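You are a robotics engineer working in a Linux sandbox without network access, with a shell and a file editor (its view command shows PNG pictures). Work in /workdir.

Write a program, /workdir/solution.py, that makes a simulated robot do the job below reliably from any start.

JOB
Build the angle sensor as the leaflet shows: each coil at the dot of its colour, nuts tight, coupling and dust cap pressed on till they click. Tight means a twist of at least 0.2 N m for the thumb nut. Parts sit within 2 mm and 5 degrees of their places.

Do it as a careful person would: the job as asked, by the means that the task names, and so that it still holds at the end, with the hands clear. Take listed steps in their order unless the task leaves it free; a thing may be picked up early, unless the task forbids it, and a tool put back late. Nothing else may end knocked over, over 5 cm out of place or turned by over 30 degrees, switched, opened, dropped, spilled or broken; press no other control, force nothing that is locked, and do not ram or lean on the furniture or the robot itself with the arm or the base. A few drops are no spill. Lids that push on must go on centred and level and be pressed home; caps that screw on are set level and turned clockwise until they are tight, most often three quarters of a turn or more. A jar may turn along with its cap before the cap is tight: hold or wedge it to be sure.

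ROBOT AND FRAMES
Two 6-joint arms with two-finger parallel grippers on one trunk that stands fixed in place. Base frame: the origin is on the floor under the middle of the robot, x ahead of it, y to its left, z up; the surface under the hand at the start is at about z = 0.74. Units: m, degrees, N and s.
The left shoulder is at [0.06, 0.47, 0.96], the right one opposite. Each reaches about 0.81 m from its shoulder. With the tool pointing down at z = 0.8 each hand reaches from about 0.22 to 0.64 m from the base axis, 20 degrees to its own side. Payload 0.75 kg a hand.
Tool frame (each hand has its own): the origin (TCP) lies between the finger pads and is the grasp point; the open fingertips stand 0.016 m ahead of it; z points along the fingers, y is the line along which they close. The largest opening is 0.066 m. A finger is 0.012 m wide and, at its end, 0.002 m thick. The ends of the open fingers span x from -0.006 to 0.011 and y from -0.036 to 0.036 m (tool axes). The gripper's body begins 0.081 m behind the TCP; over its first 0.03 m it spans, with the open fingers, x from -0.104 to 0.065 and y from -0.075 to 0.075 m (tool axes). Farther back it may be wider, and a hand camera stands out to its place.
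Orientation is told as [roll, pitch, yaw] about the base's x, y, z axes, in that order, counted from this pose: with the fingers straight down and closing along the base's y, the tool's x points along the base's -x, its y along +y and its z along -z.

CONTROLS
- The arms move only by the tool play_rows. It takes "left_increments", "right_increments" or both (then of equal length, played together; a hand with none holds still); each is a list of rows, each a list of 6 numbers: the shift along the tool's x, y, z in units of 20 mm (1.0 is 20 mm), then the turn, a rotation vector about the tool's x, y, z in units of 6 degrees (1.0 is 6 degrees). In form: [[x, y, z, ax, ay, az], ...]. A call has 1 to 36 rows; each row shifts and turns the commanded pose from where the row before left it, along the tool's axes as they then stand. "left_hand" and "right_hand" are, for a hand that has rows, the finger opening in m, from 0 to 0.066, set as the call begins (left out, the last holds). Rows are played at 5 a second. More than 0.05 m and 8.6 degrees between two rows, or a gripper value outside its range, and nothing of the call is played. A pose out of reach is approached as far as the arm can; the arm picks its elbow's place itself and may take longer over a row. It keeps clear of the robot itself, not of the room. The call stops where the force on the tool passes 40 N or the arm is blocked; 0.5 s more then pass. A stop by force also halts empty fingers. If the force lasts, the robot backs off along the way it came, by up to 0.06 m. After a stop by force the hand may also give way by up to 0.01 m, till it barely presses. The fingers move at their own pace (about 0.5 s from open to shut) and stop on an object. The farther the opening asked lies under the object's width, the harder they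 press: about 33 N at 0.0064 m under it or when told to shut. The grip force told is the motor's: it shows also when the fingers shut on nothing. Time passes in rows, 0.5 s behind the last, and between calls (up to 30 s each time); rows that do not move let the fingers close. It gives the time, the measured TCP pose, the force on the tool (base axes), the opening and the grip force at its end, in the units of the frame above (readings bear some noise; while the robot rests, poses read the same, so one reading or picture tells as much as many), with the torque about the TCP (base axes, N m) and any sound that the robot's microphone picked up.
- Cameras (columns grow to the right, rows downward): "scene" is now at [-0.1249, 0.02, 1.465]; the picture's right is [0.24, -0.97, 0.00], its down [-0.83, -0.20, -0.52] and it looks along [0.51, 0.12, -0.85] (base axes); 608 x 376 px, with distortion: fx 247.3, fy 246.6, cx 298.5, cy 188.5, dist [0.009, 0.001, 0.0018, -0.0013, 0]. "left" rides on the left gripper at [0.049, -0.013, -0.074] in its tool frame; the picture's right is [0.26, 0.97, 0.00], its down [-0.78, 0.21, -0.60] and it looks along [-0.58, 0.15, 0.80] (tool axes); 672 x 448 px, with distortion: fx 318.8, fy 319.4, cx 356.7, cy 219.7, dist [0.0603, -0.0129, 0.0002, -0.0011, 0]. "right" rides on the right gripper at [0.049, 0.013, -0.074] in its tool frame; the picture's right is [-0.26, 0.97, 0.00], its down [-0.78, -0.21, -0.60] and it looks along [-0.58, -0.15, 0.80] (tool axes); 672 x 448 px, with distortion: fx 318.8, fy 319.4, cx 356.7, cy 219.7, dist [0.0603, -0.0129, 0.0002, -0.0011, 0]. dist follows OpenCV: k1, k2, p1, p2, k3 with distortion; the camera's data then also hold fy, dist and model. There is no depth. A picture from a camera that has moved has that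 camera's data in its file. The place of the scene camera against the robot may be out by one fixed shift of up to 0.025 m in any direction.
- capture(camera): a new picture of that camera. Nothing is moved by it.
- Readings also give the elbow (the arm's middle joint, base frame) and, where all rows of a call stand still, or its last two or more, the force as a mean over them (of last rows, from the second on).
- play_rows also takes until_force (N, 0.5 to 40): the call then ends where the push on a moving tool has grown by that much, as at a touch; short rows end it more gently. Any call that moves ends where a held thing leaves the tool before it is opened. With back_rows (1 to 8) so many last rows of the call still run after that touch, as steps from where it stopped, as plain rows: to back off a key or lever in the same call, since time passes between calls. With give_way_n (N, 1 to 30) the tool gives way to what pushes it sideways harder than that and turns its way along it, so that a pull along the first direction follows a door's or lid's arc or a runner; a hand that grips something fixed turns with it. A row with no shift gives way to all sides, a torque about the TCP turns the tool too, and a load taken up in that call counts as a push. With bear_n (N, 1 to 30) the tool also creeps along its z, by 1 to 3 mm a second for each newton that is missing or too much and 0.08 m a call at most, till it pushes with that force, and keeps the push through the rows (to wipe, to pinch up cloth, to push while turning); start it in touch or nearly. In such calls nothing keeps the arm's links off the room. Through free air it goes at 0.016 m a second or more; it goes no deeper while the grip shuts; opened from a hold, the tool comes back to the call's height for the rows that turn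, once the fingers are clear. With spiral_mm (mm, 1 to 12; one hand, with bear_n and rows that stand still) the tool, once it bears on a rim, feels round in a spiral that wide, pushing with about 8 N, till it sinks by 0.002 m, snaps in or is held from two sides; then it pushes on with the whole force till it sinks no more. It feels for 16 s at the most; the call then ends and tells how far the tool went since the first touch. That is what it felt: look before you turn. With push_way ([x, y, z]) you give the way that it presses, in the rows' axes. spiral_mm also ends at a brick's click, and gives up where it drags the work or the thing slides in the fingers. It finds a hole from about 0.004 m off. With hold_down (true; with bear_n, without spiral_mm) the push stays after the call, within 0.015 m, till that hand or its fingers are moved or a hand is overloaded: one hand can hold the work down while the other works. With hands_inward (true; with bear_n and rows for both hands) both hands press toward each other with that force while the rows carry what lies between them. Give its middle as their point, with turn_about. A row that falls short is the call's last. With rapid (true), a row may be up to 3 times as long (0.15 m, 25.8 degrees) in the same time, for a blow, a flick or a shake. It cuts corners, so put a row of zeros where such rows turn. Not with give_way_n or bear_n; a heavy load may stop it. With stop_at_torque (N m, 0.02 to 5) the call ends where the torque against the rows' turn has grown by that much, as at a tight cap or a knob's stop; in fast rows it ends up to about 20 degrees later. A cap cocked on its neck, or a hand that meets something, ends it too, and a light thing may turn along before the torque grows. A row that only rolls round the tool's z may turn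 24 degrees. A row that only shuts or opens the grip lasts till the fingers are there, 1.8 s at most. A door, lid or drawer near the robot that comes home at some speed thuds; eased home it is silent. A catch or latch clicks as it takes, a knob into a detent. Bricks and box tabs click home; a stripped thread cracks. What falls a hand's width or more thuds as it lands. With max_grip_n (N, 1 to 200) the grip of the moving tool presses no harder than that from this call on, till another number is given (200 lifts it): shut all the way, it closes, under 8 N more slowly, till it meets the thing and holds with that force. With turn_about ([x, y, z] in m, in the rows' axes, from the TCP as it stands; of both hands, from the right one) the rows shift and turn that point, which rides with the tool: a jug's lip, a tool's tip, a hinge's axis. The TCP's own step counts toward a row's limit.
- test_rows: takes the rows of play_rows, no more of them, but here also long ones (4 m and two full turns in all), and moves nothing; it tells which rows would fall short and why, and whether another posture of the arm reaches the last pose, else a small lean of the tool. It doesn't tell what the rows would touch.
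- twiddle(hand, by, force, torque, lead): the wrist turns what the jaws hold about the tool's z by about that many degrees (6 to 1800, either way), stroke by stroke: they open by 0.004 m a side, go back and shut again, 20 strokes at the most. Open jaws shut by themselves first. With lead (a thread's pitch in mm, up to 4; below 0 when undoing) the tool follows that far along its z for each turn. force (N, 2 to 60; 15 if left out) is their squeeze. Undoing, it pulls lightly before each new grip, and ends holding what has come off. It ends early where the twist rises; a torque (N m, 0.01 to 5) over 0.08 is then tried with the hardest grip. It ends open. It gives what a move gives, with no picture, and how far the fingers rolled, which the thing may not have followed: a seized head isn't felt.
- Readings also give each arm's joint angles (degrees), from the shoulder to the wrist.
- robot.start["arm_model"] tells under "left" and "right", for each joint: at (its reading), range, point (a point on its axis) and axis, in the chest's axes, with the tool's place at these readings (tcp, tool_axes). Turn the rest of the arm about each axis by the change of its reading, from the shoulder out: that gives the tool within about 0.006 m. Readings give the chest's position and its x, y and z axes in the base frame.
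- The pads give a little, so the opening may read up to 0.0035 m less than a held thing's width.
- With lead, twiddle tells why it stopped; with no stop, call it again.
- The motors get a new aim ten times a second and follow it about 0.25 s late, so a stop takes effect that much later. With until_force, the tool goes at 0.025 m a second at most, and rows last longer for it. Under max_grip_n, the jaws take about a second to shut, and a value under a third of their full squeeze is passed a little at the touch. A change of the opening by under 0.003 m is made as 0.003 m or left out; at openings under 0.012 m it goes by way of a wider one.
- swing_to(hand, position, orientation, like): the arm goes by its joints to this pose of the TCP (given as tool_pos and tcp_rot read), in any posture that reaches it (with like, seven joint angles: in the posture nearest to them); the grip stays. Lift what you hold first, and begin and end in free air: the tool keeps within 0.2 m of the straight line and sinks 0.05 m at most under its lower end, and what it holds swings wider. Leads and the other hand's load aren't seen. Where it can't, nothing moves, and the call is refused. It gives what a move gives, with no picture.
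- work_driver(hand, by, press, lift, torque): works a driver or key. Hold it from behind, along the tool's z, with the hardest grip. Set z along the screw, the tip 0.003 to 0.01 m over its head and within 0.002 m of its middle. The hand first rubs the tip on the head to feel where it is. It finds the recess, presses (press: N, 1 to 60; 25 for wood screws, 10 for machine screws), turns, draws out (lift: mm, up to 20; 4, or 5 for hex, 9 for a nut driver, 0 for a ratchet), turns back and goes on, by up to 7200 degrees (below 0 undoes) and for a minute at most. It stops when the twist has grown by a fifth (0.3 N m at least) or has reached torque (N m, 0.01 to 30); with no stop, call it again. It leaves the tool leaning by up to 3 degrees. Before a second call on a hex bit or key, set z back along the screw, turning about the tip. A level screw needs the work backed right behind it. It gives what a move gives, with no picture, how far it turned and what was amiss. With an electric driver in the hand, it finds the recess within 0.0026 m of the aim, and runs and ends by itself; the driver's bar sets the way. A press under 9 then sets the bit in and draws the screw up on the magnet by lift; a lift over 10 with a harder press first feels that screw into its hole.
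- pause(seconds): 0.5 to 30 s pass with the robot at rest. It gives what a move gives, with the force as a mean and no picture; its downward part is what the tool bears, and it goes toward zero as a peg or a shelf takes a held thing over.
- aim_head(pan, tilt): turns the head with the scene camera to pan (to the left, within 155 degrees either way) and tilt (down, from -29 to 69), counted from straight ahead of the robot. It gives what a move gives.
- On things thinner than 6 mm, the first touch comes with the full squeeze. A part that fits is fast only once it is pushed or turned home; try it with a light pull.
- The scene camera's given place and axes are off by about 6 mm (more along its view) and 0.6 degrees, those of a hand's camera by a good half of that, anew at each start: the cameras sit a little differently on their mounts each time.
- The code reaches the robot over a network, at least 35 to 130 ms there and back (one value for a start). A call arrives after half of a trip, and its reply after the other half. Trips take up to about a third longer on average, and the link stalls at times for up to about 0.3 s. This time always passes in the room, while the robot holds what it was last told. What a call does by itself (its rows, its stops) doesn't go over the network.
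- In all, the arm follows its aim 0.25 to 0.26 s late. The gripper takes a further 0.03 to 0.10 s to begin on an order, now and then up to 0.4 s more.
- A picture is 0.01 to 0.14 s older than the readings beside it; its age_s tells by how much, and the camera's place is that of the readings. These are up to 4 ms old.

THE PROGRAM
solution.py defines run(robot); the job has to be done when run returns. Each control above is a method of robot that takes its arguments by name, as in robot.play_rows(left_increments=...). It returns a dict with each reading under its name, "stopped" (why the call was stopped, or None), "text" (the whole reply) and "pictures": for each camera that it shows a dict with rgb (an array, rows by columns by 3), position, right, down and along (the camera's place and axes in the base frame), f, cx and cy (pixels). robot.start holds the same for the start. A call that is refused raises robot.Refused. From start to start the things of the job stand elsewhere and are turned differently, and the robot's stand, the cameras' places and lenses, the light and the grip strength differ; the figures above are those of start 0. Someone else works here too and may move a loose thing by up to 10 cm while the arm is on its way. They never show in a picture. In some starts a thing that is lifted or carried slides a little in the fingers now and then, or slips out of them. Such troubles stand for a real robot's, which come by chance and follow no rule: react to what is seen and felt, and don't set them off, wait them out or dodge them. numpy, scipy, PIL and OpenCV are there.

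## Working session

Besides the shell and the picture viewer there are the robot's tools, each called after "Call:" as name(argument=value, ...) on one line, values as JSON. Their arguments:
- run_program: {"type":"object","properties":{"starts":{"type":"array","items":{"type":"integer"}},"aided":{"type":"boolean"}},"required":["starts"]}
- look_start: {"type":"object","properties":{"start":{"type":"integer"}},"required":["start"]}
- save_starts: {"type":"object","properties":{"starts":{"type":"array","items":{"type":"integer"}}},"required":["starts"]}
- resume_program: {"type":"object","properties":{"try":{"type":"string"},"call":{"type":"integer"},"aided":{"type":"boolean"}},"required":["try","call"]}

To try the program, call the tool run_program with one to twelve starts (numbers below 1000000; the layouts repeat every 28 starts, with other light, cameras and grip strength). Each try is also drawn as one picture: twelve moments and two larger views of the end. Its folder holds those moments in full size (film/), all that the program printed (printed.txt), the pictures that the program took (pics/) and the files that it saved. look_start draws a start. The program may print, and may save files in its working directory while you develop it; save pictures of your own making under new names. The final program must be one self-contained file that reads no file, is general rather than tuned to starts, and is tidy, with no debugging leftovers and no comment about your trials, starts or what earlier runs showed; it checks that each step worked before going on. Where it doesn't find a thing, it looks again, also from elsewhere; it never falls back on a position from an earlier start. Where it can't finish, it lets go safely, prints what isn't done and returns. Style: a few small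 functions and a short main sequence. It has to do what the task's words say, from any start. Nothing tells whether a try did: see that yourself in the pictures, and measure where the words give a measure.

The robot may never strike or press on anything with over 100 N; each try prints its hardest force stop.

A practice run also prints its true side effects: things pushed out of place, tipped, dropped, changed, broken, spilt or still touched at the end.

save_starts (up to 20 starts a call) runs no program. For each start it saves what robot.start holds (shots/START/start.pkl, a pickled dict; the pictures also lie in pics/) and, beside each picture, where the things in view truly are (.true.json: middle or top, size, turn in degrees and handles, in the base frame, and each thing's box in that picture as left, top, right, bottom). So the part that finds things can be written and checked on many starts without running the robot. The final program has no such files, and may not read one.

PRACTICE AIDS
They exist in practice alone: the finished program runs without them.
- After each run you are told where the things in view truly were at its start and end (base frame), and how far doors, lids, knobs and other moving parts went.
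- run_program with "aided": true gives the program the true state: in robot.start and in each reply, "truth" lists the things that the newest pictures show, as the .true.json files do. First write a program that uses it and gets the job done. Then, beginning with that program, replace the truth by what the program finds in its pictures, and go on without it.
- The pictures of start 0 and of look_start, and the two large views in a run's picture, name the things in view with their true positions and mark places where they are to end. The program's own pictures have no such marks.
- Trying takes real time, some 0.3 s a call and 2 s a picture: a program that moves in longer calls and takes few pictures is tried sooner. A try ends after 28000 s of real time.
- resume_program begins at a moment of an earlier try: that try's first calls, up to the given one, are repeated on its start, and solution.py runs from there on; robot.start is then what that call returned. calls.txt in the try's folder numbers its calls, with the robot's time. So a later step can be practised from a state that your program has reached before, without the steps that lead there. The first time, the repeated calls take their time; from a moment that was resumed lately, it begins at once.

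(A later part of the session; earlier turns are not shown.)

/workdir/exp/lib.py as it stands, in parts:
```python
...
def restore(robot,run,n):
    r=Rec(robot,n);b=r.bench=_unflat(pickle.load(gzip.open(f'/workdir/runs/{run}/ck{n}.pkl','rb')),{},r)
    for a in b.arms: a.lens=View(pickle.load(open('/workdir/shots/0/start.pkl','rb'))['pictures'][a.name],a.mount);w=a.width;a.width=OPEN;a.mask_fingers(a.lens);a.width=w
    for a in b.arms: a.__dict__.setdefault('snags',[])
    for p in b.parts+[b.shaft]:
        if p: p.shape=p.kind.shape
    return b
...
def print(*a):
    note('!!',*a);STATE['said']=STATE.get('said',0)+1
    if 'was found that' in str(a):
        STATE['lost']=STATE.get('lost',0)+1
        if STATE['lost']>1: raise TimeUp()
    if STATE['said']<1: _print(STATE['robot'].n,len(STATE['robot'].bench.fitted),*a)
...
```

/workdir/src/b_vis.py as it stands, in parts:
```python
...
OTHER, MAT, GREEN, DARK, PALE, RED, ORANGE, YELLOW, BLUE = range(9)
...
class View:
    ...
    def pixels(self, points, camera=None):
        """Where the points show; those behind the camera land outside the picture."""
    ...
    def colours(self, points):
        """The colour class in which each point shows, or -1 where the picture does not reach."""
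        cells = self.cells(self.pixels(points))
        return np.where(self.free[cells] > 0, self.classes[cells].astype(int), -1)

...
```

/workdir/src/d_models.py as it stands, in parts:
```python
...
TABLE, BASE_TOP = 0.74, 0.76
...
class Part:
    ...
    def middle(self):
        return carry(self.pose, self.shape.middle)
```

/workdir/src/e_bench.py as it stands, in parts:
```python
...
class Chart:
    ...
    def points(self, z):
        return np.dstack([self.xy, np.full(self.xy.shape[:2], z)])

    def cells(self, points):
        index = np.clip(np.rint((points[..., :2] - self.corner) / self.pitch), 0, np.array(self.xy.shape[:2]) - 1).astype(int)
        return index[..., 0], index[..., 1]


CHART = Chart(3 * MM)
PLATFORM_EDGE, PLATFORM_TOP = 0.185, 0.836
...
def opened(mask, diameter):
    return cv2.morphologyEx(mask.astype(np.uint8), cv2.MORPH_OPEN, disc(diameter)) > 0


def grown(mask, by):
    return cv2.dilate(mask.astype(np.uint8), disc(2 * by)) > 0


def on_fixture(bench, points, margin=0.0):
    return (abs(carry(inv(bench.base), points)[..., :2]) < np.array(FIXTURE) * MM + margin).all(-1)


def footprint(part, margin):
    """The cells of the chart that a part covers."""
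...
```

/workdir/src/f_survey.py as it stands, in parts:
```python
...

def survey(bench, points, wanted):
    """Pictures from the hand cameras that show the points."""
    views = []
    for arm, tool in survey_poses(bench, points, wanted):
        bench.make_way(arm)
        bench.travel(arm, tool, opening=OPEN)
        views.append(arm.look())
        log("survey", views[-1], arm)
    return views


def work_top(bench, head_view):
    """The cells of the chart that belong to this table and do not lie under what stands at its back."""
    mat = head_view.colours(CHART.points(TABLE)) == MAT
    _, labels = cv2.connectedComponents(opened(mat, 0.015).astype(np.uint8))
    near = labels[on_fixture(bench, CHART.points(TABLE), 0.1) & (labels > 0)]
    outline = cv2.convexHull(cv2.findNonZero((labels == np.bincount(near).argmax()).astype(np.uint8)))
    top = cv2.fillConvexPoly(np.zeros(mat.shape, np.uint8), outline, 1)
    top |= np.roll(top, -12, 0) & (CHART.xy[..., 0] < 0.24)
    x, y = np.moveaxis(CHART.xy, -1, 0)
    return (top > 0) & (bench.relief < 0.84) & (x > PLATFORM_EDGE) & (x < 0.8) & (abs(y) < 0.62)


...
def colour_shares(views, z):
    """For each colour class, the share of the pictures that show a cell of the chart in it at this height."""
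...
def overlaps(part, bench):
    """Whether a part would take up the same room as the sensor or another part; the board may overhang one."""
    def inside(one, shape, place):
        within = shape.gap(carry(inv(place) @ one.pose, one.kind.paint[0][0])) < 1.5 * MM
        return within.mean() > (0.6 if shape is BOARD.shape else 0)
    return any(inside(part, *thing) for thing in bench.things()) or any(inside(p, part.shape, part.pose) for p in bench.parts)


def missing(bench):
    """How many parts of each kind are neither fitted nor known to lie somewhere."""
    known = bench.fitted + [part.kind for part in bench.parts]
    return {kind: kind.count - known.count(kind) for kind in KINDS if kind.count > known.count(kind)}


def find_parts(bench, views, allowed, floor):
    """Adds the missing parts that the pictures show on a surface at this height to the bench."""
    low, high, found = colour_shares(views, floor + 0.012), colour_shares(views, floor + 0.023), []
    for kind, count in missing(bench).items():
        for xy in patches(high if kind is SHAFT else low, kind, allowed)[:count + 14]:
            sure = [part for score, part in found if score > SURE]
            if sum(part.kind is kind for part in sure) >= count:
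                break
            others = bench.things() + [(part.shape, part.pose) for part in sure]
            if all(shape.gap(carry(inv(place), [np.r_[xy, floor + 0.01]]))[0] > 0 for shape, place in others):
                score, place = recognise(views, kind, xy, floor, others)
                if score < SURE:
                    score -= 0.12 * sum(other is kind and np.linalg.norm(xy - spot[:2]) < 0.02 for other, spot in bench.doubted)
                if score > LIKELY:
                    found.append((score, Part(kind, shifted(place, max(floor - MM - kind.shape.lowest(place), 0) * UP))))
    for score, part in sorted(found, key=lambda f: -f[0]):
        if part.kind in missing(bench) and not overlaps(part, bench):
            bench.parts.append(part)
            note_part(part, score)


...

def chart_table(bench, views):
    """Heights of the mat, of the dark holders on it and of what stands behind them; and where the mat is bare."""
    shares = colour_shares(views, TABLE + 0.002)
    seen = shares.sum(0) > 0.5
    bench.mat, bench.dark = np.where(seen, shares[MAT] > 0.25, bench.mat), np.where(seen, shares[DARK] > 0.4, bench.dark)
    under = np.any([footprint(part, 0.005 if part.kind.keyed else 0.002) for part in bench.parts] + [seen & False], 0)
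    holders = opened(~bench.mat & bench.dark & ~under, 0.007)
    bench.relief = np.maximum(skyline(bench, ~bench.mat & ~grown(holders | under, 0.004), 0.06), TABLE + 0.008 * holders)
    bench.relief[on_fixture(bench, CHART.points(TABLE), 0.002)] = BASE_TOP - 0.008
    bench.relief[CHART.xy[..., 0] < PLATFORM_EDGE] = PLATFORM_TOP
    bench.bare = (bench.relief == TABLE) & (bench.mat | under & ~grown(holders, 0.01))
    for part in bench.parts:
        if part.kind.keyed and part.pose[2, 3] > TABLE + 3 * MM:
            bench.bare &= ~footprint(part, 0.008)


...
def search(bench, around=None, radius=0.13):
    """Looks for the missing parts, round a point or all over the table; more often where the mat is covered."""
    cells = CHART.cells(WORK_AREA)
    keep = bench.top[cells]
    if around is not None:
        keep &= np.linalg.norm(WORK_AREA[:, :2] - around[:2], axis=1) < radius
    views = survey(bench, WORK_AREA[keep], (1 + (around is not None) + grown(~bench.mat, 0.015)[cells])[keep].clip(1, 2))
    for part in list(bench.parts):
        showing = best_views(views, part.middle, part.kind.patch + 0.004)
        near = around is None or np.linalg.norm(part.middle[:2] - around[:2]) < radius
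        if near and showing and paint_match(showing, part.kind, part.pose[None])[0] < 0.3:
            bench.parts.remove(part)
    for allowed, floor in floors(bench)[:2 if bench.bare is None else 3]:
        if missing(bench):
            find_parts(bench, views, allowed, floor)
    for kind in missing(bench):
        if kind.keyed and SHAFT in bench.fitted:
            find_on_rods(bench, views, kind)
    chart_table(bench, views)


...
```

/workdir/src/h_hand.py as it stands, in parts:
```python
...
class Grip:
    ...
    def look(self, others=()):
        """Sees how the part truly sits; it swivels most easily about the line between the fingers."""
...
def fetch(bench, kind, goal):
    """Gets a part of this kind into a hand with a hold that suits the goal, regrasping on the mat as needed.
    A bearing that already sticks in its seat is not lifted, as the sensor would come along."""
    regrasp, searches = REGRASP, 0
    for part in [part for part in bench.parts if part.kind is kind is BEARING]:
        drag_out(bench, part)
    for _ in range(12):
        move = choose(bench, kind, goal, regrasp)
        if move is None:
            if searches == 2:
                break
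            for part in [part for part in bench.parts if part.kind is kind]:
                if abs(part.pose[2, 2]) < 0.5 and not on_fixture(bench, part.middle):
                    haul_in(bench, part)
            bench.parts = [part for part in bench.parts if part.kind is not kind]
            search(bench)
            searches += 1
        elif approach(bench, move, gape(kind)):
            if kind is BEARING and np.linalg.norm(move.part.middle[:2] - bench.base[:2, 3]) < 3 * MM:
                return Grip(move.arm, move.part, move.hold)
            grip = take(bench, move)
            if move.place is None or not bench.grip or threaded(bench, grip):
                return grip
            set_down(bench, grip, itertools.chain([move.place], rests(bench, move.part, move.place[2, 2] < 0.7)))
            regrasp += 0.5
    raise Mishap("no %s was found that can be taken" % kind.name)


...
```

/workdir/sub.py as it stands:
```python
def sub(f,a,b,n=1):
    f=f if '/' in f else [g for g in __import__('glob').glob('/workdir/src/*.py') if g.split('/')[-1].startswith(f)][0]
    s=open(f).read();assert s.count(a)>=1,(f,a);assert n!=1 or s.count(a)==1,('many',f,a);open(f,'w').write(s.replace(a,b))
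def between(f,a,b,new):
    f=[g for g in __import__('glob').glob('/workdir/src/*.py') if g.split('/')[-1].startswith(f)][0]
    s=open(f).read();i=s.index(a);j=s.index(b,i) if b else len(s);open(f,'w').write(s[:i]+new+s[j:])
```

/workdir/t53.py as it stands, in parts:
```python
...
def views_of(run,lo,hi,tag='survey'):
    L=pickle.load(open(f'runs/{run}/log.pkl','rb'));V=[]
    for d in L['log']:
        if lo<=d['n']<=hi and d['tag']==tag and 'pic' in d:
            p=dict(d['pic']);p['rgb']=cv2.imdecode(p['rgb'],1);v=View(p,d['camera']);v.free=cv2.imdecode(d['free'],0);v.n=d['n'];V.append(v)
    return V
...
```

```bash
cd /workdir && cat > t88.py <<'E'
from t53 import *
run='074_start141';import re
cks=sorted(int(re.findall(r'ck(\d+)',f)[0]) for f in glob.glob(f'runs/{run}/ck*.pkl'));print(cks)
V=views_of(run,120,128)
print([v.n for v in V])
ims=[]
for v in V[:4]:
    im=v.rgb[...,::-1].copy()
    for p,c in (([.1791,-.1267,.7589],(0,0,255)),([.294,-.156,.759],(0,255,0))):
        u=v.pixels(np.array([p]))[0];cv2.circle(im,tuple(int(x) for x in u),30,c,1)
    ims.append(im)
ims+=[0*ims[0]]*(4-len(ims))
cv2.imwrite('v/a.png',np.vstack([np.hstack(ims[:2]),np.hstack(ims[2:])]))
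E
python t88.py
```

```text
[]
[125, 128]
```

View /workdir/v/a.png

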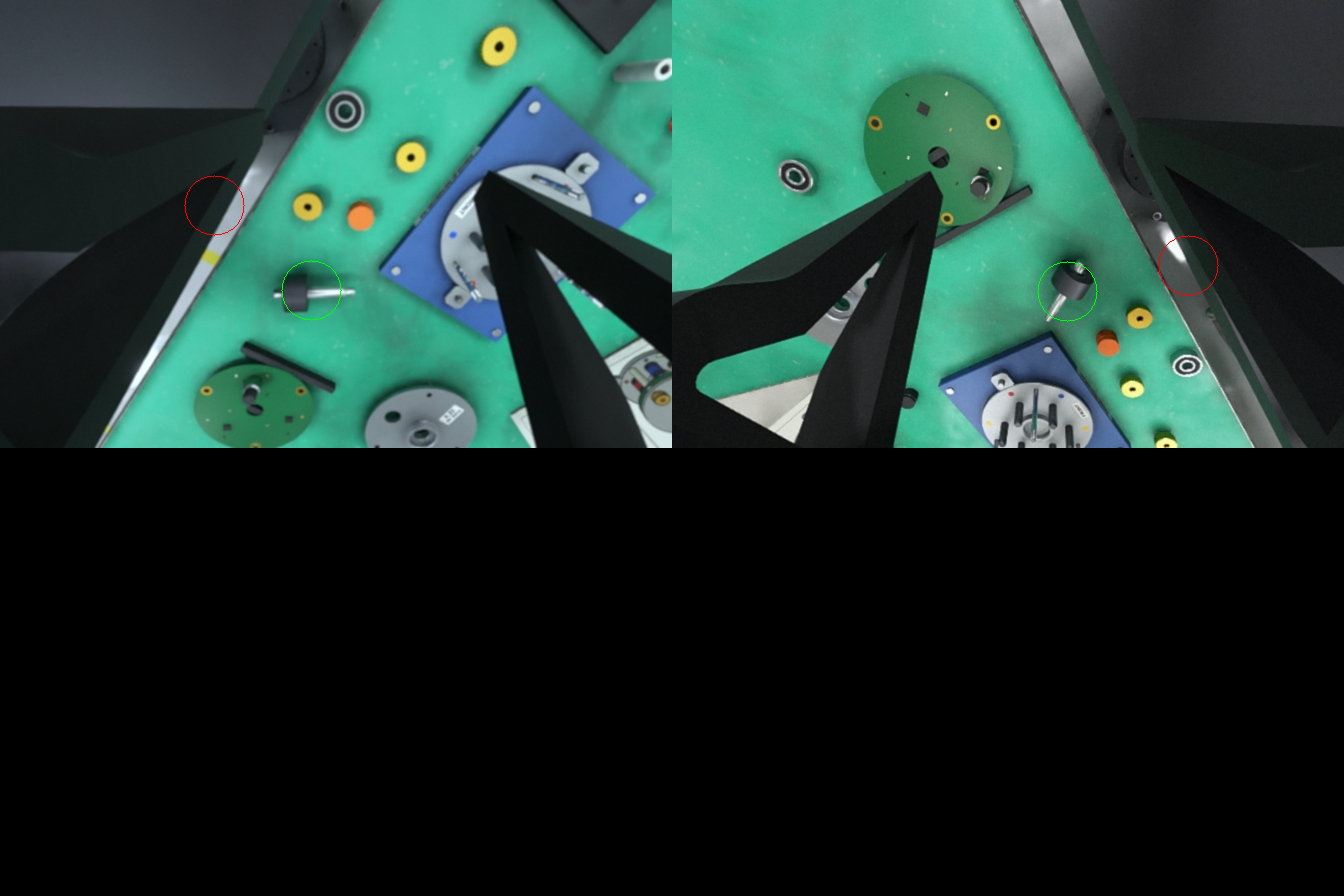

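```bash
cd /workdir && cat src/b_vis.py; cat dev.py
```

```text
# ---------------------------------------------------------------- shapes and their outlines

def tube(radius, z0, z1, at=(0, 0), bore=0.0, edges="tbs"):
    """An upright tube in mm. edges: t top rim, b bottom rim, s sides, i and j the bore's rims."""
    return at[0] * MM, at[1] * MM, z0 * MM, z1 * MM, radius * MM, bore * MM, edges


def ring(radius, z, at=(0, 0)):
    return at[0] * MM, at[1] * MM, z * MM, radius * MM


def polygon(corners, z):
    points = [np.array([x, y, z]) * MM for x, y in corners]
    return list(zip(points, points[1:] + points[:1]))


class Shape:
    """A rigid thing made of upright tubes, with further circles and lines that show on it."""

    def __init__(self, tubes, rings=(), lines=()):
        self.pieces = list(tubes), list(rings), list(lines)
        self.tubes = np.array([t[:6] for t in tubes])
        rings, sides = list(rings), []
        for x, y, z0, z1, radius, bore, edges in tubes:
            rims = {"t": (z1, radius), "b": (z0, radius), "i": (z1, bore), "j": (z0, bore)}
            rings += [(x, y) + rims[e] for e in edges if e in rims]
            if "s" in edges:
                count = int(np.clip((z1 - z0) / (1.7 * MM), 1, 24))
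                heights = z0 + (np.arange(count) + 0.5) / count * (z1 - z0)
                sides += [(x, y, z, radius, way) for z in heights for way in (-1, 1)]
        self.sides = np.array(sides).reshape(-1, 5)
        points, ways = [], []
        for x, y, z, radius in rings:
            count = int(np.clip(radius / (0.27 * MM), 16, 110))
            a = (np.arange(count) + 0.5) / count * 2 * np.pi
            points.append(np.c_[x + radius * np.cos(a), y + radius * np.sin(a), z + 0 * a])
            ways.append(np.c_[-np.sin(a), np.cos(a), 0 * a])
        for start, end in lines:
            count = int(np.clip(np.linalg.norm(end - start) / (3.1 * MM), 3, 36))
            points.append(start + np.outer((np.arange(count) + 0.5) / count, end - start))
            ways.append(np.tile(unit(end - start), (count, 1)))
        self.points, self.ways = np.vstack(points), np.vstack(ways)
        x, y, z0, z1, radius, _ = self.tubes.T
        self.middle = np.array([0, 0, (z0.min() + z1.max()) / 2])
        self.size = np.hypot(np.hypot(x, y) + radius, np.maximum(z1 - self.middle[2], self.middle[2] - z0)).max()

    def joined(self, other, by):
        """This shape with another one set upright on it."""
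        tubes, rings, lines = other.pieces
        return Shape(self.pieces[0] + [(t[0] + by[0], t[1] + by[1], t[2] + by[2], t[3] + by[2]) + t[4:] for t in tubes],
                     self.pieces[1] + [(r[0] + by[0], r[1] + by[1], r[2] + by[2], r[3]) for r in rings],
                     self.pieces[2] + [(a + by, b + by) for a, b in lines])

    def gap(self, points):
        """The distance from each point, given in the shape's frame, to the nearest tube."""
        x, y, z0, z1, radius, _ = self.tubes.T
        side = np.hypot(points[..., 0, None] - x, points[..., 1, None] - y) - radius
        end = np.maximum(z0 - points[..., 2, None], points[..., 2, None] - z1)
        outside = np.hypot(np.maximum(side, 0), np.maximum(end, 0))
        return (outside + np.minimum(np.maximum(side, end), 0)).min(-1)

    def lowest(self, place):
        """The height of the shape's lowest point in this pose."""
        x, y, z0, z1, radius, _ = self.tubes.T
        ends = carry(place, np.c_[np.r_[x, x], np.r_[y, y], np.r_[z0, z1]])
        return (ends[:, 2] - np.r_[radius, radius] * np.hypot(*place[:2, 2])).min()

    def outline(self, eye):
        """Points on the edges as seen from eye, and the edges' directions there."""
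        away = eye[:2] - self.sides[:, :2]
        radius = self.sides[:, 3]
        spread = np.arccos(np.minimum(radius / np.maximum(np.linalg.norm(away, axis=1), 1e-9), 1))
        a = np.arctan2(away[:, 1], away[:, 0]) + self.sides[:, 4] * spread
        sides = self.sides[:, :3] + radius[:, None] * np.c_[np.cos(a), np.sin(a), 0 * a]
        return np.vstack([self.points, sides]), np.vstack([self.ways, np.tile(UP, (len(a), 1))])

    def hides(self, eye, points, grow):
        """Which points the tubes, made larger by grow, hide from eye."""
        ray = points - eye
        x, y, z0, z1, radius, bore = (c[None, :] for c in self.tubes.T)
        dx, dy, dz = (np.where(abs(c) < 1e-9, 1e-9, c)[:, None] for c in ray.T)
        low, high = (z0 - grow - eye[2]) / dz, (z1 + grow - eye[2]) / dz
        flat = dx * dx + dy * dy
        middle = ((x - eye[0]) * dx + (y - eye[1]) * dy) / flat
        miss = (x - eye[0]) ** 2 + (y - eye[1]) ** 2 - middle ** 2 * flat
        outer = np.sqrt(np.maximum((radius + grow) ** 2 - miss, 0) / flat)
        inner = np.sqrt(np.maximum(np.where(bore > 0, bore - grow, 0) ** 2 - miss, 0) / flat)
        enter = np.maximum(np.maximum(np.minimum(low, high), middle - outer), 0)
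        leave = np.minimum(np.minimum(np.maximum(low, high), middle + outer), 1)
        return ((enter < leave) & ((enter < middle - inner) | (leave > middle + inner))).any(1)


OTHER, MAT, GREEN, DARK, PALE, RED, ORANGE, YELLOW, BLUE = range(9)


def colour_classes(rgb):
    """A colour class for each pixel; brightness and the hue of green are taken relative to the table's mat."""
    hue, saturation, value = cv2.split(cv2.cvtColor(rgb / 255, cv2.COLOR_RGB2HSV))
    mat = (abs(hue - 160) < 12) & (saturation > 0.4)
    mat_hue, mat_value = (np.median(hue[mat]), np.median(value[mat])) if mat.mean() > 0.05 else (158, 0.75)
    grey = saturation < 0.27
    return np.select(
        [(value < 0.16) | grey & (value < 0.57 * mat_value), grey, abs(hue - mat_hue - 6) < 15, (hue > 95) & (hue < 160),
         (hue > 200) & (hue < 260), (hue < 12) | (hue > 335), hue < 33, hue < 75],
        [DARK, PALE, MAT, GREEN, BLUE, RED, ORANGE, YELLOW], OTHER).astype(np.uint8)


def camera_pose(picture):
    axes = np.stack([picture["right"], picture["down"], picture["along"]], 1)
    return pose(picture["position"], turn(turn_of(axes)))


class View:
    """A picture, the pose of its camera, and the part of it that the fingers leave free."""

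    def __init__(self, picture, camera):
        self.rgb, self.camera = picture["rgb"], camera
        self.matrix = np.array([[picture["f"], 0, picture["cx"]], [0, picture["fy"], picture["cy"]], [0, 0, 1]])
        self.dist = np.asarray(picture["dist"], float)
        self.free = np.zeros(self.rgb.shape[:2], np.uint8)
        self.free[3:-3, 3:-3] = 1
        smooth = cv2.GaussianBlur(self.rgb.astype(np.float32), (0, 0), 0.7)
        self.slopes = [cv2.Scharr(smooth, cv2.CV_32F, 1 - k, k).astype(np.int16) for k in (0, 1)]
        self.classes = colour_classes(smooth)

    def pixels(self, points, camera=None):
        """Where the points show; those behind the camera land outside the picture."""
        local = carry(inv(self.camera if camera is None else camera), points)
        depth = np.maximum(local[..., 2], 1e-3)
        x, y = np.clip(local[..., 0] / depth, -1.9, 1.9), np.clip(local[..., 1] / depth, -1.9, 1.9)
        k1, k2, p1, p2, _ = self.dist
        r2 = x * x + y * y
        gain = 1 + k1 * r2 + k2 * np.minimum(r2, 3) ** 2
        u = x * gain + 2 * p1 * x * y + p2 * (r2 + 2 * x * x)
        v = y * gain + p1 * (r2 + 2 * y * y) + 2 * p2 * x * y
        out = np.stack([u, v], -1) * self.matrix.diagonal()[:2] + self.matrix[:2, 2]
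        return np.where(local[..., 2:] > 0.01, out, -1e3)

    def sample(self, image, pixels):
        grid = np.asarray(pixels, np.float32).reshape(len(pixels), -1, 2)
        out = cv2.remap(image, grid, None, cv2.INTER_LINEAR)
        return out.reshape(pixels.shape[:-1] + image.shape[2:])

    def cells(self, pixels):
        u, v = np.moveaxis(np.rint(pixels).astype(int), -1, 0)
        return np.clip(v, 0, self.free.shape[0] - 1), np.clip(u, 0, self.free.shape[1] - 1)

    def shows(self, pixels):
        return self.free[self.cells(pixels)] > 0

    def colours(self, points):
        """The colour class in which each point shows, or -1 where the picture does not reach."""
        cells = self.cells(self.pixels(points))
        return np.where(self.free[cells] > 0, self.classes[cells].astype(int), -1)

    def edge_strength(self, pixels, normals):
        """How much more the colour changes across the expected edge than along it."""
        gx, gy = (self.sample(s, pixels) / np.float32(32) for s in self.slopes)
        nx, ny = normals.T[..., None, None].astype(np.float32)
        across = np.linalg.norm(gx * nx + gy * ny, axis=-1)
        along = np.linalg.norm(gx * ny - gy * nx, axis=-1)
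        return np.maximum(across - along, 0)


Edges = namedtuple("Edges", "points pixels normals index")
Fit = namedtuple("Fit", "pose score count information")


def visible_edges(view, shape, place, others=()):
    """The edges of a shape at this place that the picture should show."""
    eye = view.camera[:3, 3]
    own_eye = carry(inv(place), eye)
    points, ways = shape.outline(own_eye)
    world = carry(place, points)
    pixels = view.pixels(world)
    index = np.flatnonzero(view.shows(pixels))
    index = index[~shape.hides(own_eye, points[index], -0.15 * MM)]
    for other, other_place in others:
        back = inv(other_place)
        index = index[~other.hides(carry(back, eye), carry(back, world[index]), 0.6 * MM)]
    way = view.pixels(carry(place, points[index] + 0.2 * MM * ways[index])) - pixels[index]
    return Edges(world[index], pixels[index], unit(way[:, ::-1] * [1, -1]), index)


def find_edges(view, edges, reach):
    """For each expected edge point, the offset in pixels to the likeliest edge and its weight."""
    offsets = np.arange(-reach - 0.5, reach + 0.6, 0.5)
    strength = view.edge_strength(edges.pixels[:, None] + offsets[:, None] * edges.normals[:, None], edges.normals)
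    middle = strength[:, 1:-1]
    peak = (middle >= strength[:, :-2]) & (middle > strength[:, 2:])
    merit = peak * middle / (middle + 6) * np.exp(-0.5 * (offsets[1:-1] / (0.8 * reach)) ** 2)
    best = merit.argmax(1)
    rows = np.arange(len(best))
    a, b, c = (strength[rows, best + k] for k in range(3))
    offset = offsets[best + 1] + 0.25 * np.clip((a - c) / np.minimum(a - 2 * b + c, -1e-6), -1, 1)
    return offset, peak[rows, best] * b * b / (b * b + 25)


def edge_gains(view, edges, centre):
    """Pixels that each edge point moves across its edge per shift and per turn about centre."""
    local = carry(inv(view.camera), edges.points)
    scale = view.matrix[0, 0] / local[:, 2:]
    push = np.c_[edges.normals, -(edges.normals * local[:, :2]).sum(1) / local[:, 2]] * scale
    push = push @ view.camera[:3, :3].T
    return np.c_[push, np.cross(edges.points - centre, push)]


def fit_shape(views, shape, guess, spread, others=(), reaches=(6, 4, 3, 2, 2, 1.5), start=None):
    """Pulls a shape onto the edges in the pictures. spread is the covariance of the guess."""
    prior = np.linalg.inv(spread)
    place, information = guess if start is None else start, prior
    for reach in reaches:
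        seen = [(view, visible_edges(view, shape, place, others)) for view in views]
        found = [find_edges(view, edges, reach) + (edge_gains(view, edges, place[:3, 3]),)
                 for view, edges in seen if len(edges.index) >= 8]
        if not found:
            return Fit(guess, 0.0, 0, prior)
        offset, weight, gains = (np.concatenate(column) for column in zip(*found))
        drift, step = step_between(guess, place), np.zeros(6)
        for width in (0.7 * reach, 0.4 * reach, 0.3 * reach):
            trust = weight / (1 + ((offset - gains @ step) / width) ** 2) ** 2
            trust *= 0.5 / max(0.3 * reach, 0.5) ** 2
            information = prior + gains.T @ (trust[:, None] * gains)
            step = np.linalg.solve(information, gains.T @ (trust * offset) - prior @ drift)
        place = nudged(place, step)
    score = np.mean(weight / (1 + ((offset - gains @ step) / 0.8) ** 4))
    return Fit(place, score, len(offset), information)


def likely_shifts(view, edges, reach, count):
    """The shifts of the picture, within reach pixels, at which the edges fit best."""
    stride = max(1.0, reach / 22)
    line = np.arange(-reach, reach + 0.1, stride)
    shifts = np.stack(np.meshgrid(line, line), -1).reshape(-1, 2)
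    pick = np.linspace(0, len(edges.index) - 1, min(len(edges.index), 120)).astype(int)
    strength = view.edge_strength(edges.pixels[pick, None] + shifts, edges.normals[pick])
    merit = (strength / (strength + 4)).mean(0).reshape(len(line), -1)
    peaks = np.flatnonzero(merit == cv2.dilate(merit, np.ones((5, 5))))
    return shifts[peaks[np.argsort(-merit.ravel()[peaks])[:count]]]


def search_shape(view, shape, guess, spread, others=(), reach=20, count=3, reaches=(4, 3, 2, 2, 1.5)):
    """As fit_shape, from a guess that may be out by up to reach pixels."""
    edges = visible_edges(view, shape, guess, others)
    if len(edges.index) < 8:
        return Fit(guess, 0.0, 0, np.linalg.inv(spread))
    gains = edge_gains(view, edges, guess[:3, 3])
    solve = np.linalg.solve(np.linalg.inv(spread) + gains.T @ gains, gains.T)
    fits = [fit_shape([view], shape, guess, spread, others, reaches, nudged(guess, solve @ (edges.normals @ shift)))
            for shift in likely_shifts(view, edges, reach, count)]
    return max(fits, key=lambda fit: fit.score * min(1, fit.count / (0.7 * len(edges.index))))


def spread_of(shift_mm, turn_deg, axes=np.eye(3), lever=np.zeros(3)):
    """Covariance of a pose that may shift along and turn about these axes; lever leads from the pivot to it."""
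    frame = np.kron(np.eye(2), axes)
    frame[:3, 3:] = np.cross(lever, np.eye(3)) @ axes
    sigma = np.r_[np.broadcast_to(shift_mm, 3) * MM, np.broadcast_to(turn_deg, 3) * DEG]
    return frame @ np.diag(sigma ** 2) @ frame.T
import pickle,sys,glob,time
for _f in sorted(glob.glob('/workdir/src/*.py')): exec(compile(open(_f).read(),_f,'exec'))
from mont import mont
np.set_printoptions(precision=2,suppress=True,linewidth=200)
def campose(p):
    U,_,V=np.linalg.svd(np.stack([p['right'],p['down'],p['along']],1)); return pose(p['position'],U@V)
def darkmask(v):
    d=(v.smooth.max(2)<62).astype(np.uint8); d=cv2.morphologyEx(d,cv2.MORPH_OPEN,np.ones((5,5)))
    n,lab=cv2.connectedComponents(d); m=np.isin(lab,[l for l in set(lab[330,[5,100,570,666]])|set(lab[440,[60,150,560,620]]) if l])
    v.free&=1-cv2.dilate(m.astype(np.uint8),np.ones((7,7)))
def draw(v,items,s=2,crop=None,others=()):
    im=cv2.resize(v.rgb[...,::-1],None,fx=s,fy=s,interpolation=cv2.INTER_CUBIC)
    allp=[]
    for sh,T in items:
        e=visible_edges(v,sh,T,[o for o in list(items)+list(others) if o[1] is not T])
        allp.append(e.pixels)
        for p in e.pixels: cv2.circle(im,tuple(np.rint(((p+.5)*s-.5)*16).astype(int)),14,(255,0,255),-1,cv2.LINE_AA,4)
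    if crop:
        P=np.vstack(allp); c=(P.min(0)+P.max(0))/2*s if len(P) else np.array([300,200])*s
        im=cv2.getRectSubPix(im,(crop,crop) if np.isscalar(crop) else crop,tuple(map(float,np.rint(c))))
    return im
def refine(fn,G,obs,free,spread=None,reaches=(4,3,2,1.5,1.5),gs=2.0,shared=False):
    """obs: list of [view,pose,others]; refines the geometry G[free] with each pose free (prior: spread)."""
    G=dict(G);n=len(free);prior=np.linalg.inv(spread_of(20,10) if spread is None else spread);G0=dict(G);P0=[o[1].copy() for o in obs]
    for reach in reaches:
        S=fn(G);D=[]
        for k in free:
            g=dict(G);g[k]+=1e-4;D.append(fn(g))
        rows=[]
        for o in obs:
            v,T=o[:2];e=visible_edges(v,S,T,o[2] if len(o)>2 else ())
            off,w=find_edges(v,e,reach);eye=carry(inv(T),v.camera[:3,3]);J=edge_gains(v,e,T[:3,3])
            p0=S.outline(eye)[0];Jg=[]
            for d in D:
                p1=d.outline(eye)[0]
                Jg.append((((p1-p0)[e.index]@T[:3,:3].T)*J[:,:3]).sum(1)/1e-4 if len(p1)==len(p0) else 0*off)
            rows.append((np.c_[np.array(Jg).T,J],off,w))
        x=np.zeros((len(obs),n+6))
        for it in range(3):
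            H=np.eye(n)/gs**2;b=np.array([G0[k]-G[k] for k in free])/gs**2;st=[]
            for (J,off,w),xi,o,p0 in zip(rows,x,obs,P0):
                t=w/(1+((off-J@xi)/(0.45*reach))**2)**2;A=J.T@(t[:,None]*J);c=J.T@(t*off);A[n:,n:]+=prior;c[n:]-=prior@step_between(p0,o[1])
                K=np.linalg.inv(A[n:,n:]);H+=A[:n,:n]-A[:n,n:]@K@A[n:,:n];b+=c[:n]-A[:n,n:]@K@c[n:];st.append((K,A,c))
            g=np.linalg.solve(H,b)
            x=np.array([np.r_[g,K@(c[n:]-A[n:,:n]@g)] for K,A,c in st])
        for k,d in zip(free,g): G[k]+=d
        for o,xi in zip(obs,x): o[1]=nudged(o[1],xi[n:])
    sd=np.sqrt(np.diag(np.linalg.inv(H)))
    print(', '.join('%s=%.2f'%(k,G[k])+('(%.1f)'%s if s>0.1 else '') for k,s in zip(free,sd)))
    return G
class FakeRobot:
    def __init__(s,n): s.start=pickle.load(open(f'/workdir/shots/{n}/start.pkl','rb'))
def load(folder,name='log.pkl'):
    D=pickle.load(open(f'{folder}/{name}','rb'))
    for d in D['log']:
        if 'pic' in d:
            d['pic']['rgb']=cv2.imdecode(d['pic']['rgb'],1)
    return D
def mkview(d,D=None):
    v=View(d['pic'],d['camera']);v.free=cv2.imdecode(d['free'],0) if d['free'][1]==80 and d['free'][2]==78 else np.unpackbits(d['free'])[:v.free.size].reshape(v.free.shape)
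    if D is not None and d.get('read') is not None:
        a=D['arms'][d['h']];v.camera=tool_pose(SIDES[d['h']],d['read']+a['offsets'])@a['mount']
    return v
def truth(n):
    import json;seen={}
    for f in glob.glob(f'/workdir/shots/{n%28}/pics/*.true.json'):
        for t in json.load(open(f))['things']: seen[(t['name'],tuple(t['centre']))]=t
    return list(seen.values())
def remask(v,d,D):
    a=Arm.__new__(Arm);a.width=d['w'];a.mount=D['arms'][d['h']]['mount'];v.free[:]=0;v.free[3:-3,3:-3]=1;a.mask_fingers(v);return v
def surveys(n,run='010'):
    D=load(f'runs/{run}_start{n}');return D,[remask(mkview(d,D),d,D) for d in D['log'] if d['tag']=='survey']
def crop_up(v,p,size_mm,out=260,im=None,s=1):
    """crop round point p, turned so that world up is up"""
    c=v.pixels(np.array(p));u=v.pixels(np.array(p)+[0,0,.01])-c;k=out/(size_mm*MM*319/np.linalg.norm(v.camera[:3,3]-p))
    M=cv2.getRotationMatrix2D(tuple(map(float,(c+.5)*s-.5)),np.degrees(np.arctan2(u[0],-u[1])),k/s);M[:,2]+=out/2-((c+.5)*s-.5)
    return cv2.warpAffine((255*(v.rgb[...,::-1]/255.)**.75).astype(np.uint8) if im is None else im,M,(out,out),flags=cv2.INTER_CUBIC)
def bench_of(folder):
    D=load(folder);n=int(folder.split('start')[1]);b=Bench(FakeRobot(0));b.base=D['base']
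    for a in b.arms: a.offsets,a.mount=D['arms'][a.name]['offsets'],D['arms'][a.name]['mount']
    V=[remask(mkview(d,D),d,D) for d in D['log'] if d['tag']=='survey']
    d=[d for d in D['log'] if d['tag']=='scene'][0];head=mkview(d);head.camera=shifted(head.camera,(b.base[:3,3]-d['found'][0][:3,3])*('calls' not in D))
    b.relief=np.maximum(PLATFORM_TOP,skyline(b,head.colours(CHART.points(TABLE))!=MAT,.17))
    T={(t['name'],tuple(t['centre'])):t for c in D.get('calls',[]) for t in c['reply'].get('truth',[])}
    return b,V,head,(list(T.values()) or truth(n)),D
SETS=[f'runs/010_start{n}' for n in(0,3,6,15,21,22)]+[f'runs/035_start{n}' for n in(29,30,37,42,51,54,55)]
NAME={'circuit board':'round circuit board','bearing':'ball bearing','coupling':'shaft coupling'}
def tname(k): return 'coil' if 'coil' in k.name else NAME.get(k.name,k.name)
```

```bash
cd /workdir && cat > ed.py <<'E'
from sub import *
sub('f','''def survey(bench, points, wanted):''','''def mask_platform(view):
    """Leaves out the pixels in which the robot's platform hides the table."""
    v, u = np.indices(view.free.shape)
    flat = (np.dstack([u, v]) - view.matrix[:2, 2]) / view.matrix.diagonal()[:2]
    rays = np.dstack([flat, 1 + 0.7 * view.dist[0] * (flat ** 2).sum(-1)]) @ view.camera[:3, :3].T
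    for height in (TABLE, PLATFORM_TOP):
        ahead = (view.camera[2, 3] - height) * rays[..., 0] / np.maximum(-rays[..., 2], 1e-3)
        view.free[view.camera[0, 3] + ahead < PLATFORM_EDGE] = 0
    return view


def survey(bench, points, wanted):''')
sub('f','views.append(arm.look())','views.append(mask_platform(arm.look()))')
sub('h','''            for part in [part for part in bench.parts if part.kind is kind]:
                if abs''','''            for part in [part for part in bench.parts if part.kind is kind]:
                bench.doubted.append((kind, part.middle))
                if abs''')
E
python ed.py; cat > t88.py <<'E'
from t53 import *
ims=[]
for run,lo,hi in (('074_start141',120,128),('071_start133',0,90),('071_start138',0,90)):
  for v in views_of(run,lo,hi):
    f=v.free.copy();t=time.time();mask_platform(v);t=time.time()-t
    im=v.rgb[...,::-1].copy();m=(f>0)&(v.free==0)
    if m.mean()<.02: continue
    im[m,2]=np.minimum(255,im[m,2].astype(int)+90);ims.append(im)
print(len(ims),t);ims=ims[:9];ims+=[0*ims[0]]*(9-len(ims))
cv2.imwrite('v/a.png',cv2.resize(np.vstack([np.hstack(ims[k:k+3]) for k in (0,3,6)]),None,fx=.7,fy=.7,interpolation=cv2.INTER_AREA))
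E
python t88.py
```

```text
12 0.010118484497070312
```

View /workdir/v/a.png

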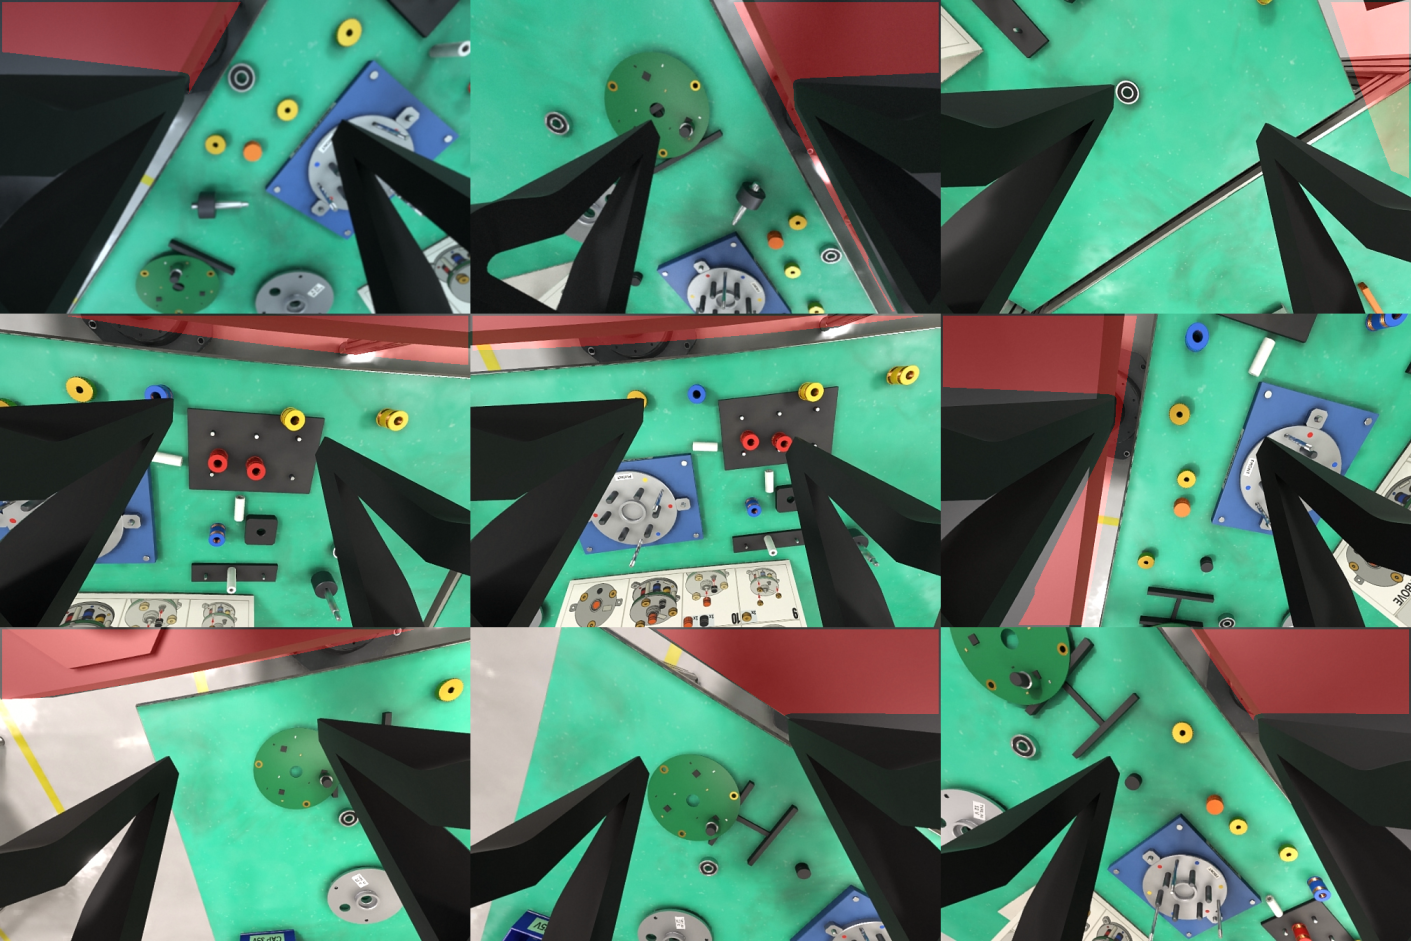

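```bash
cd /workdir && cat > ed.py <<'E'
from sub import *
between('f','def mask_platform','def survey(bench','')
sub('f','views.append(mask_platform(arm.look()))','views.append(arm.look())')
between('f','def work_top','    x, y = np.moveaxis(CHART.xy, -1, 0)','''def hull(mask):
    outline = cv2.convexHull(cv2.findNonZero(mask.astype(np.uint8)))
    return cv2.fillConvexPoly(np.zeros(mask.shape, np.uint8), outline, 1) > 0


def work_top(bench, head_view):
    """The cells of the chart that belong to this table and do not lie under what stands at its back."""
    mat = head_view.colours(CHART.points(TABLE)) == MAT
    _, labels = cv2.connectedComponents(opened(mat, 0.015).astype(np.uint8))
    near = labels[on_fixture(bench, CHART.points(TABLE), 0.1) & (labels > 0)]
    top = hull(labels == np.bincount(near).argmax())
    top |= np.roll(top, -12, 0) & (CHART.xy[..., 0] < 0.24)
''')
sub('f','return (top > 0) & (bench.relief','return top & (bench.relief')
between('f','def chart_table','    holders = opened','''def chart_mat(bench, views):
    """Where the mat shows and where something dark does; the table ends with the mat."""
    shares = colour_shares(views, TABLE + 0.002)
    seen = shares.sum(0) > 0.5
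    bench.mat, bench.dark = np.where(seen, shares[MAT] > 0.25, bench.mat), np.where(seen, shares[DARK] > 0.4, bench.dark)
    if bench.bare is None:
        bench.top &= hull(opened(bench.mat & bench.top, 0.009))


def chart_table(bench):
    """Heights of the mat, of the dark holders on it and of what stands behind them; and where the mat is bare."""
    under = np.any([footprint(part, 0.005 if part.kind.keyed else 0.002) for part in bench.parts] + [bench.mat & False], 0)
''')
sub('f','''.clip(1, 2))
''','''.clip(1, 2))
    chart_mat(bench, views)
''')
sub('f','    chart_table(bench, views)','    chart_table(bench)')
sub('f','''        if part.kind in missing(bench) and not overlaps(part, bench):''','''        if part.kind in missing(bench) and bench.top[CHART.cells(part.middle)] and not overlaps(part, bench):''')
E
python ed.py; grep -n "chart_table" -r src exp t8*.py; cat > t88.py <<'E'
from t53 import *
import re
ims=[]
for run in sorted(glob.glob('runs/071_*')):
    run=run[5:];cks=sorted(int(re.findall(r'ck(\d+)',f)[0]) for f in glob.glob(f'runs/{run}/ck*.pkl'))
    b=restore(R,run,cks[0]);V=views_of(run,0,cks[0]);old=b.top.copy();b.bare=None;chart_mat(b,V)
    im=np.zeros(old.shape+(3,),np.uint8);im[old]=(0,0,255);im[b.top]=(90,90,90);im[b.top&b.mat]=(0,200,0);im[~old&b.mat]=(0,80,0)
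    for p in b.parts: im[CHART.cells(p.middle)]=255
    print(run,CHART.xy[b.top][:,0].min(),all(b.top[CHART.cells(p.middle)] for p in b.parts),min(p.middle[0] for p in b.parts))
    ims.append(im[40:290][::-1,::-1])
cv2.imwrite('v/a.png',np.vstack([np.hstack(ims[k:k+3]) for k in (0,3,6,9)]))
E
python t88.py
```

```text
src/f_survey.py:211:def chart_table(bench):
src/f_survey.py:251:    chart_table(bench)
t83.py:5:chart_table(b,V)
071_start127 0.246 True 0.2816989862855152
071_start131 0.294 True 0.3259767247944119
071_start133 0.201 True 0.25258907061343816
071_start134 0.258 True 0.2952474604396493
071_start135 0.306 True 0.33458421908004843
071_start136 0.20400000000000001 True 0.2279830704721752
071_start137 0.195 True 0.236803567155284
071_start138 0.306 True 0.35363033931245996
071_start139 0.309 True 0.31594200733152106
071_start140 0.201 True 0.229777911067724
071_start141 0.20700000000000002 True 0.22792216038558336
071_start142 0.255 True 0.2804740699377891
```

View /workdir/v/a.png

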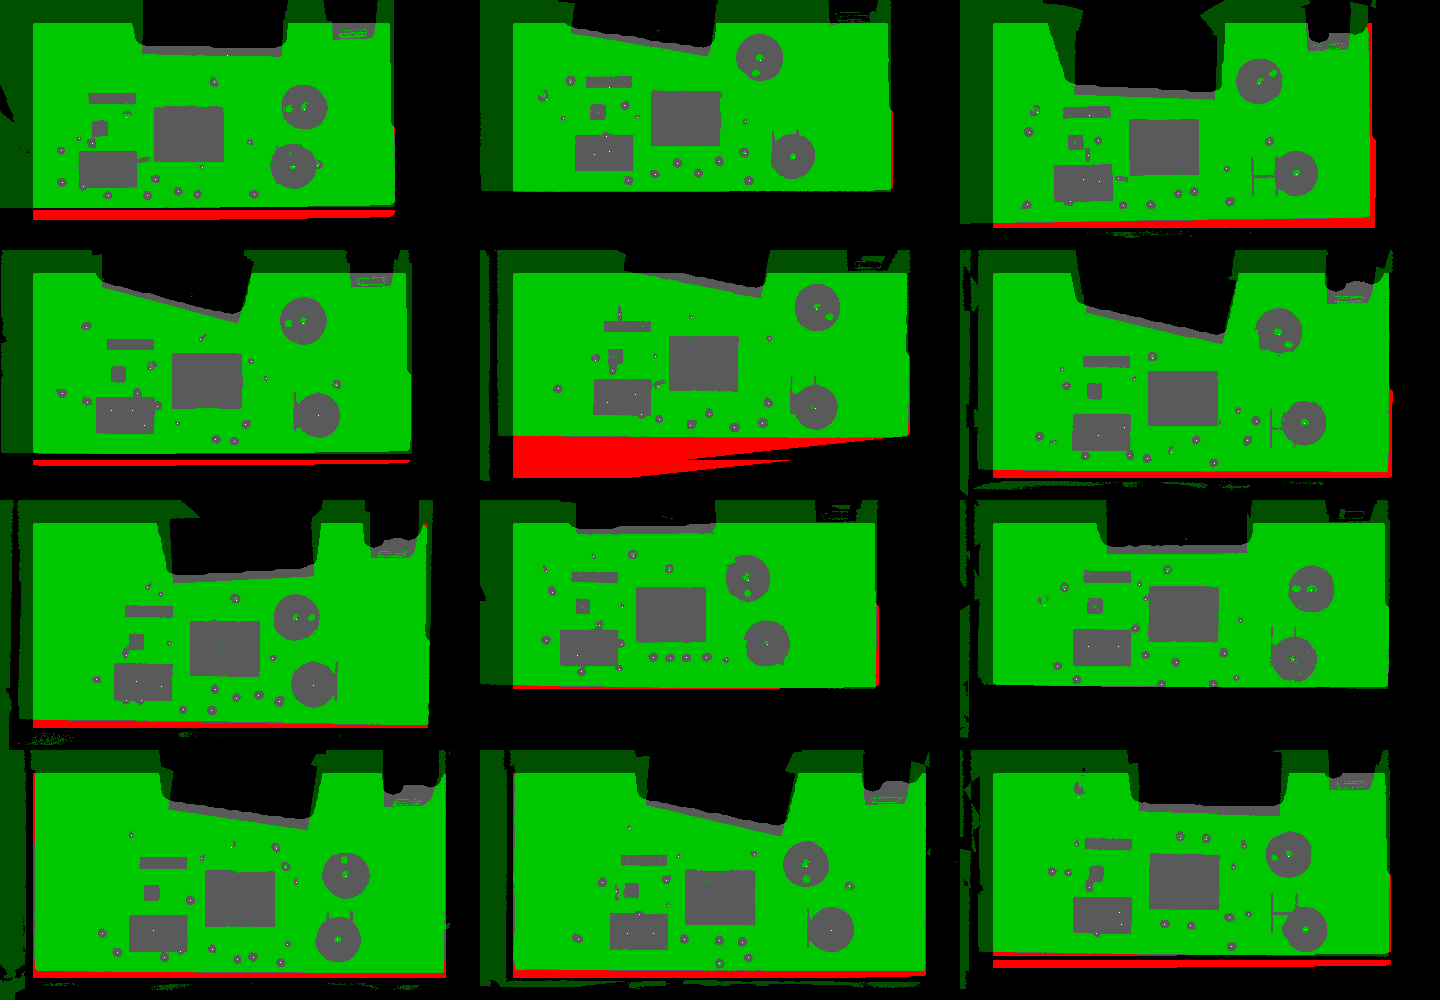

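```bash
cd /workdir && cat > ed.py <<'E'
from sub import *
sub('f',' and bench.top[CHART.cells(part.middle)] and not overlaps',' and not overlaps')
sub('f','''        bench.top &= hull(opened(bench.mat & bench.top, 0.009))''','''        bench.top = hull(opened(bench.mat & grown(bench.top, 0.015), 0.015)) & (bench.relief < 0.84)''')
E
python ed.py; sed -i 's/im\[~old&b.mat\]/im[~b.top\&b.mat]/' t88.py; python t88.py
```

```text
071_start127 0.246 True 0.2816989862855152
071_start131 0.294 True 0.3259767247944119
071_start133 0.201 True 0.25258907061343816
071_start134 0.258 True 0.2952474604396493
071_start135 0.306 True 0.33458421908004843
071_start136 0.20400000000000001 True 0.2279830704721752
071_start137 0.195 True 0.236803567155284
071_start138 0.303 True 0.35363033931245996
071_start139 0.303 True 0.31594200733152106
071_start140 0.201 True 0.229777911067724
071_start141 0.20700000000000002 True 0.22792216038558336
071_start142 0.249 True 0.2804740699377891
```

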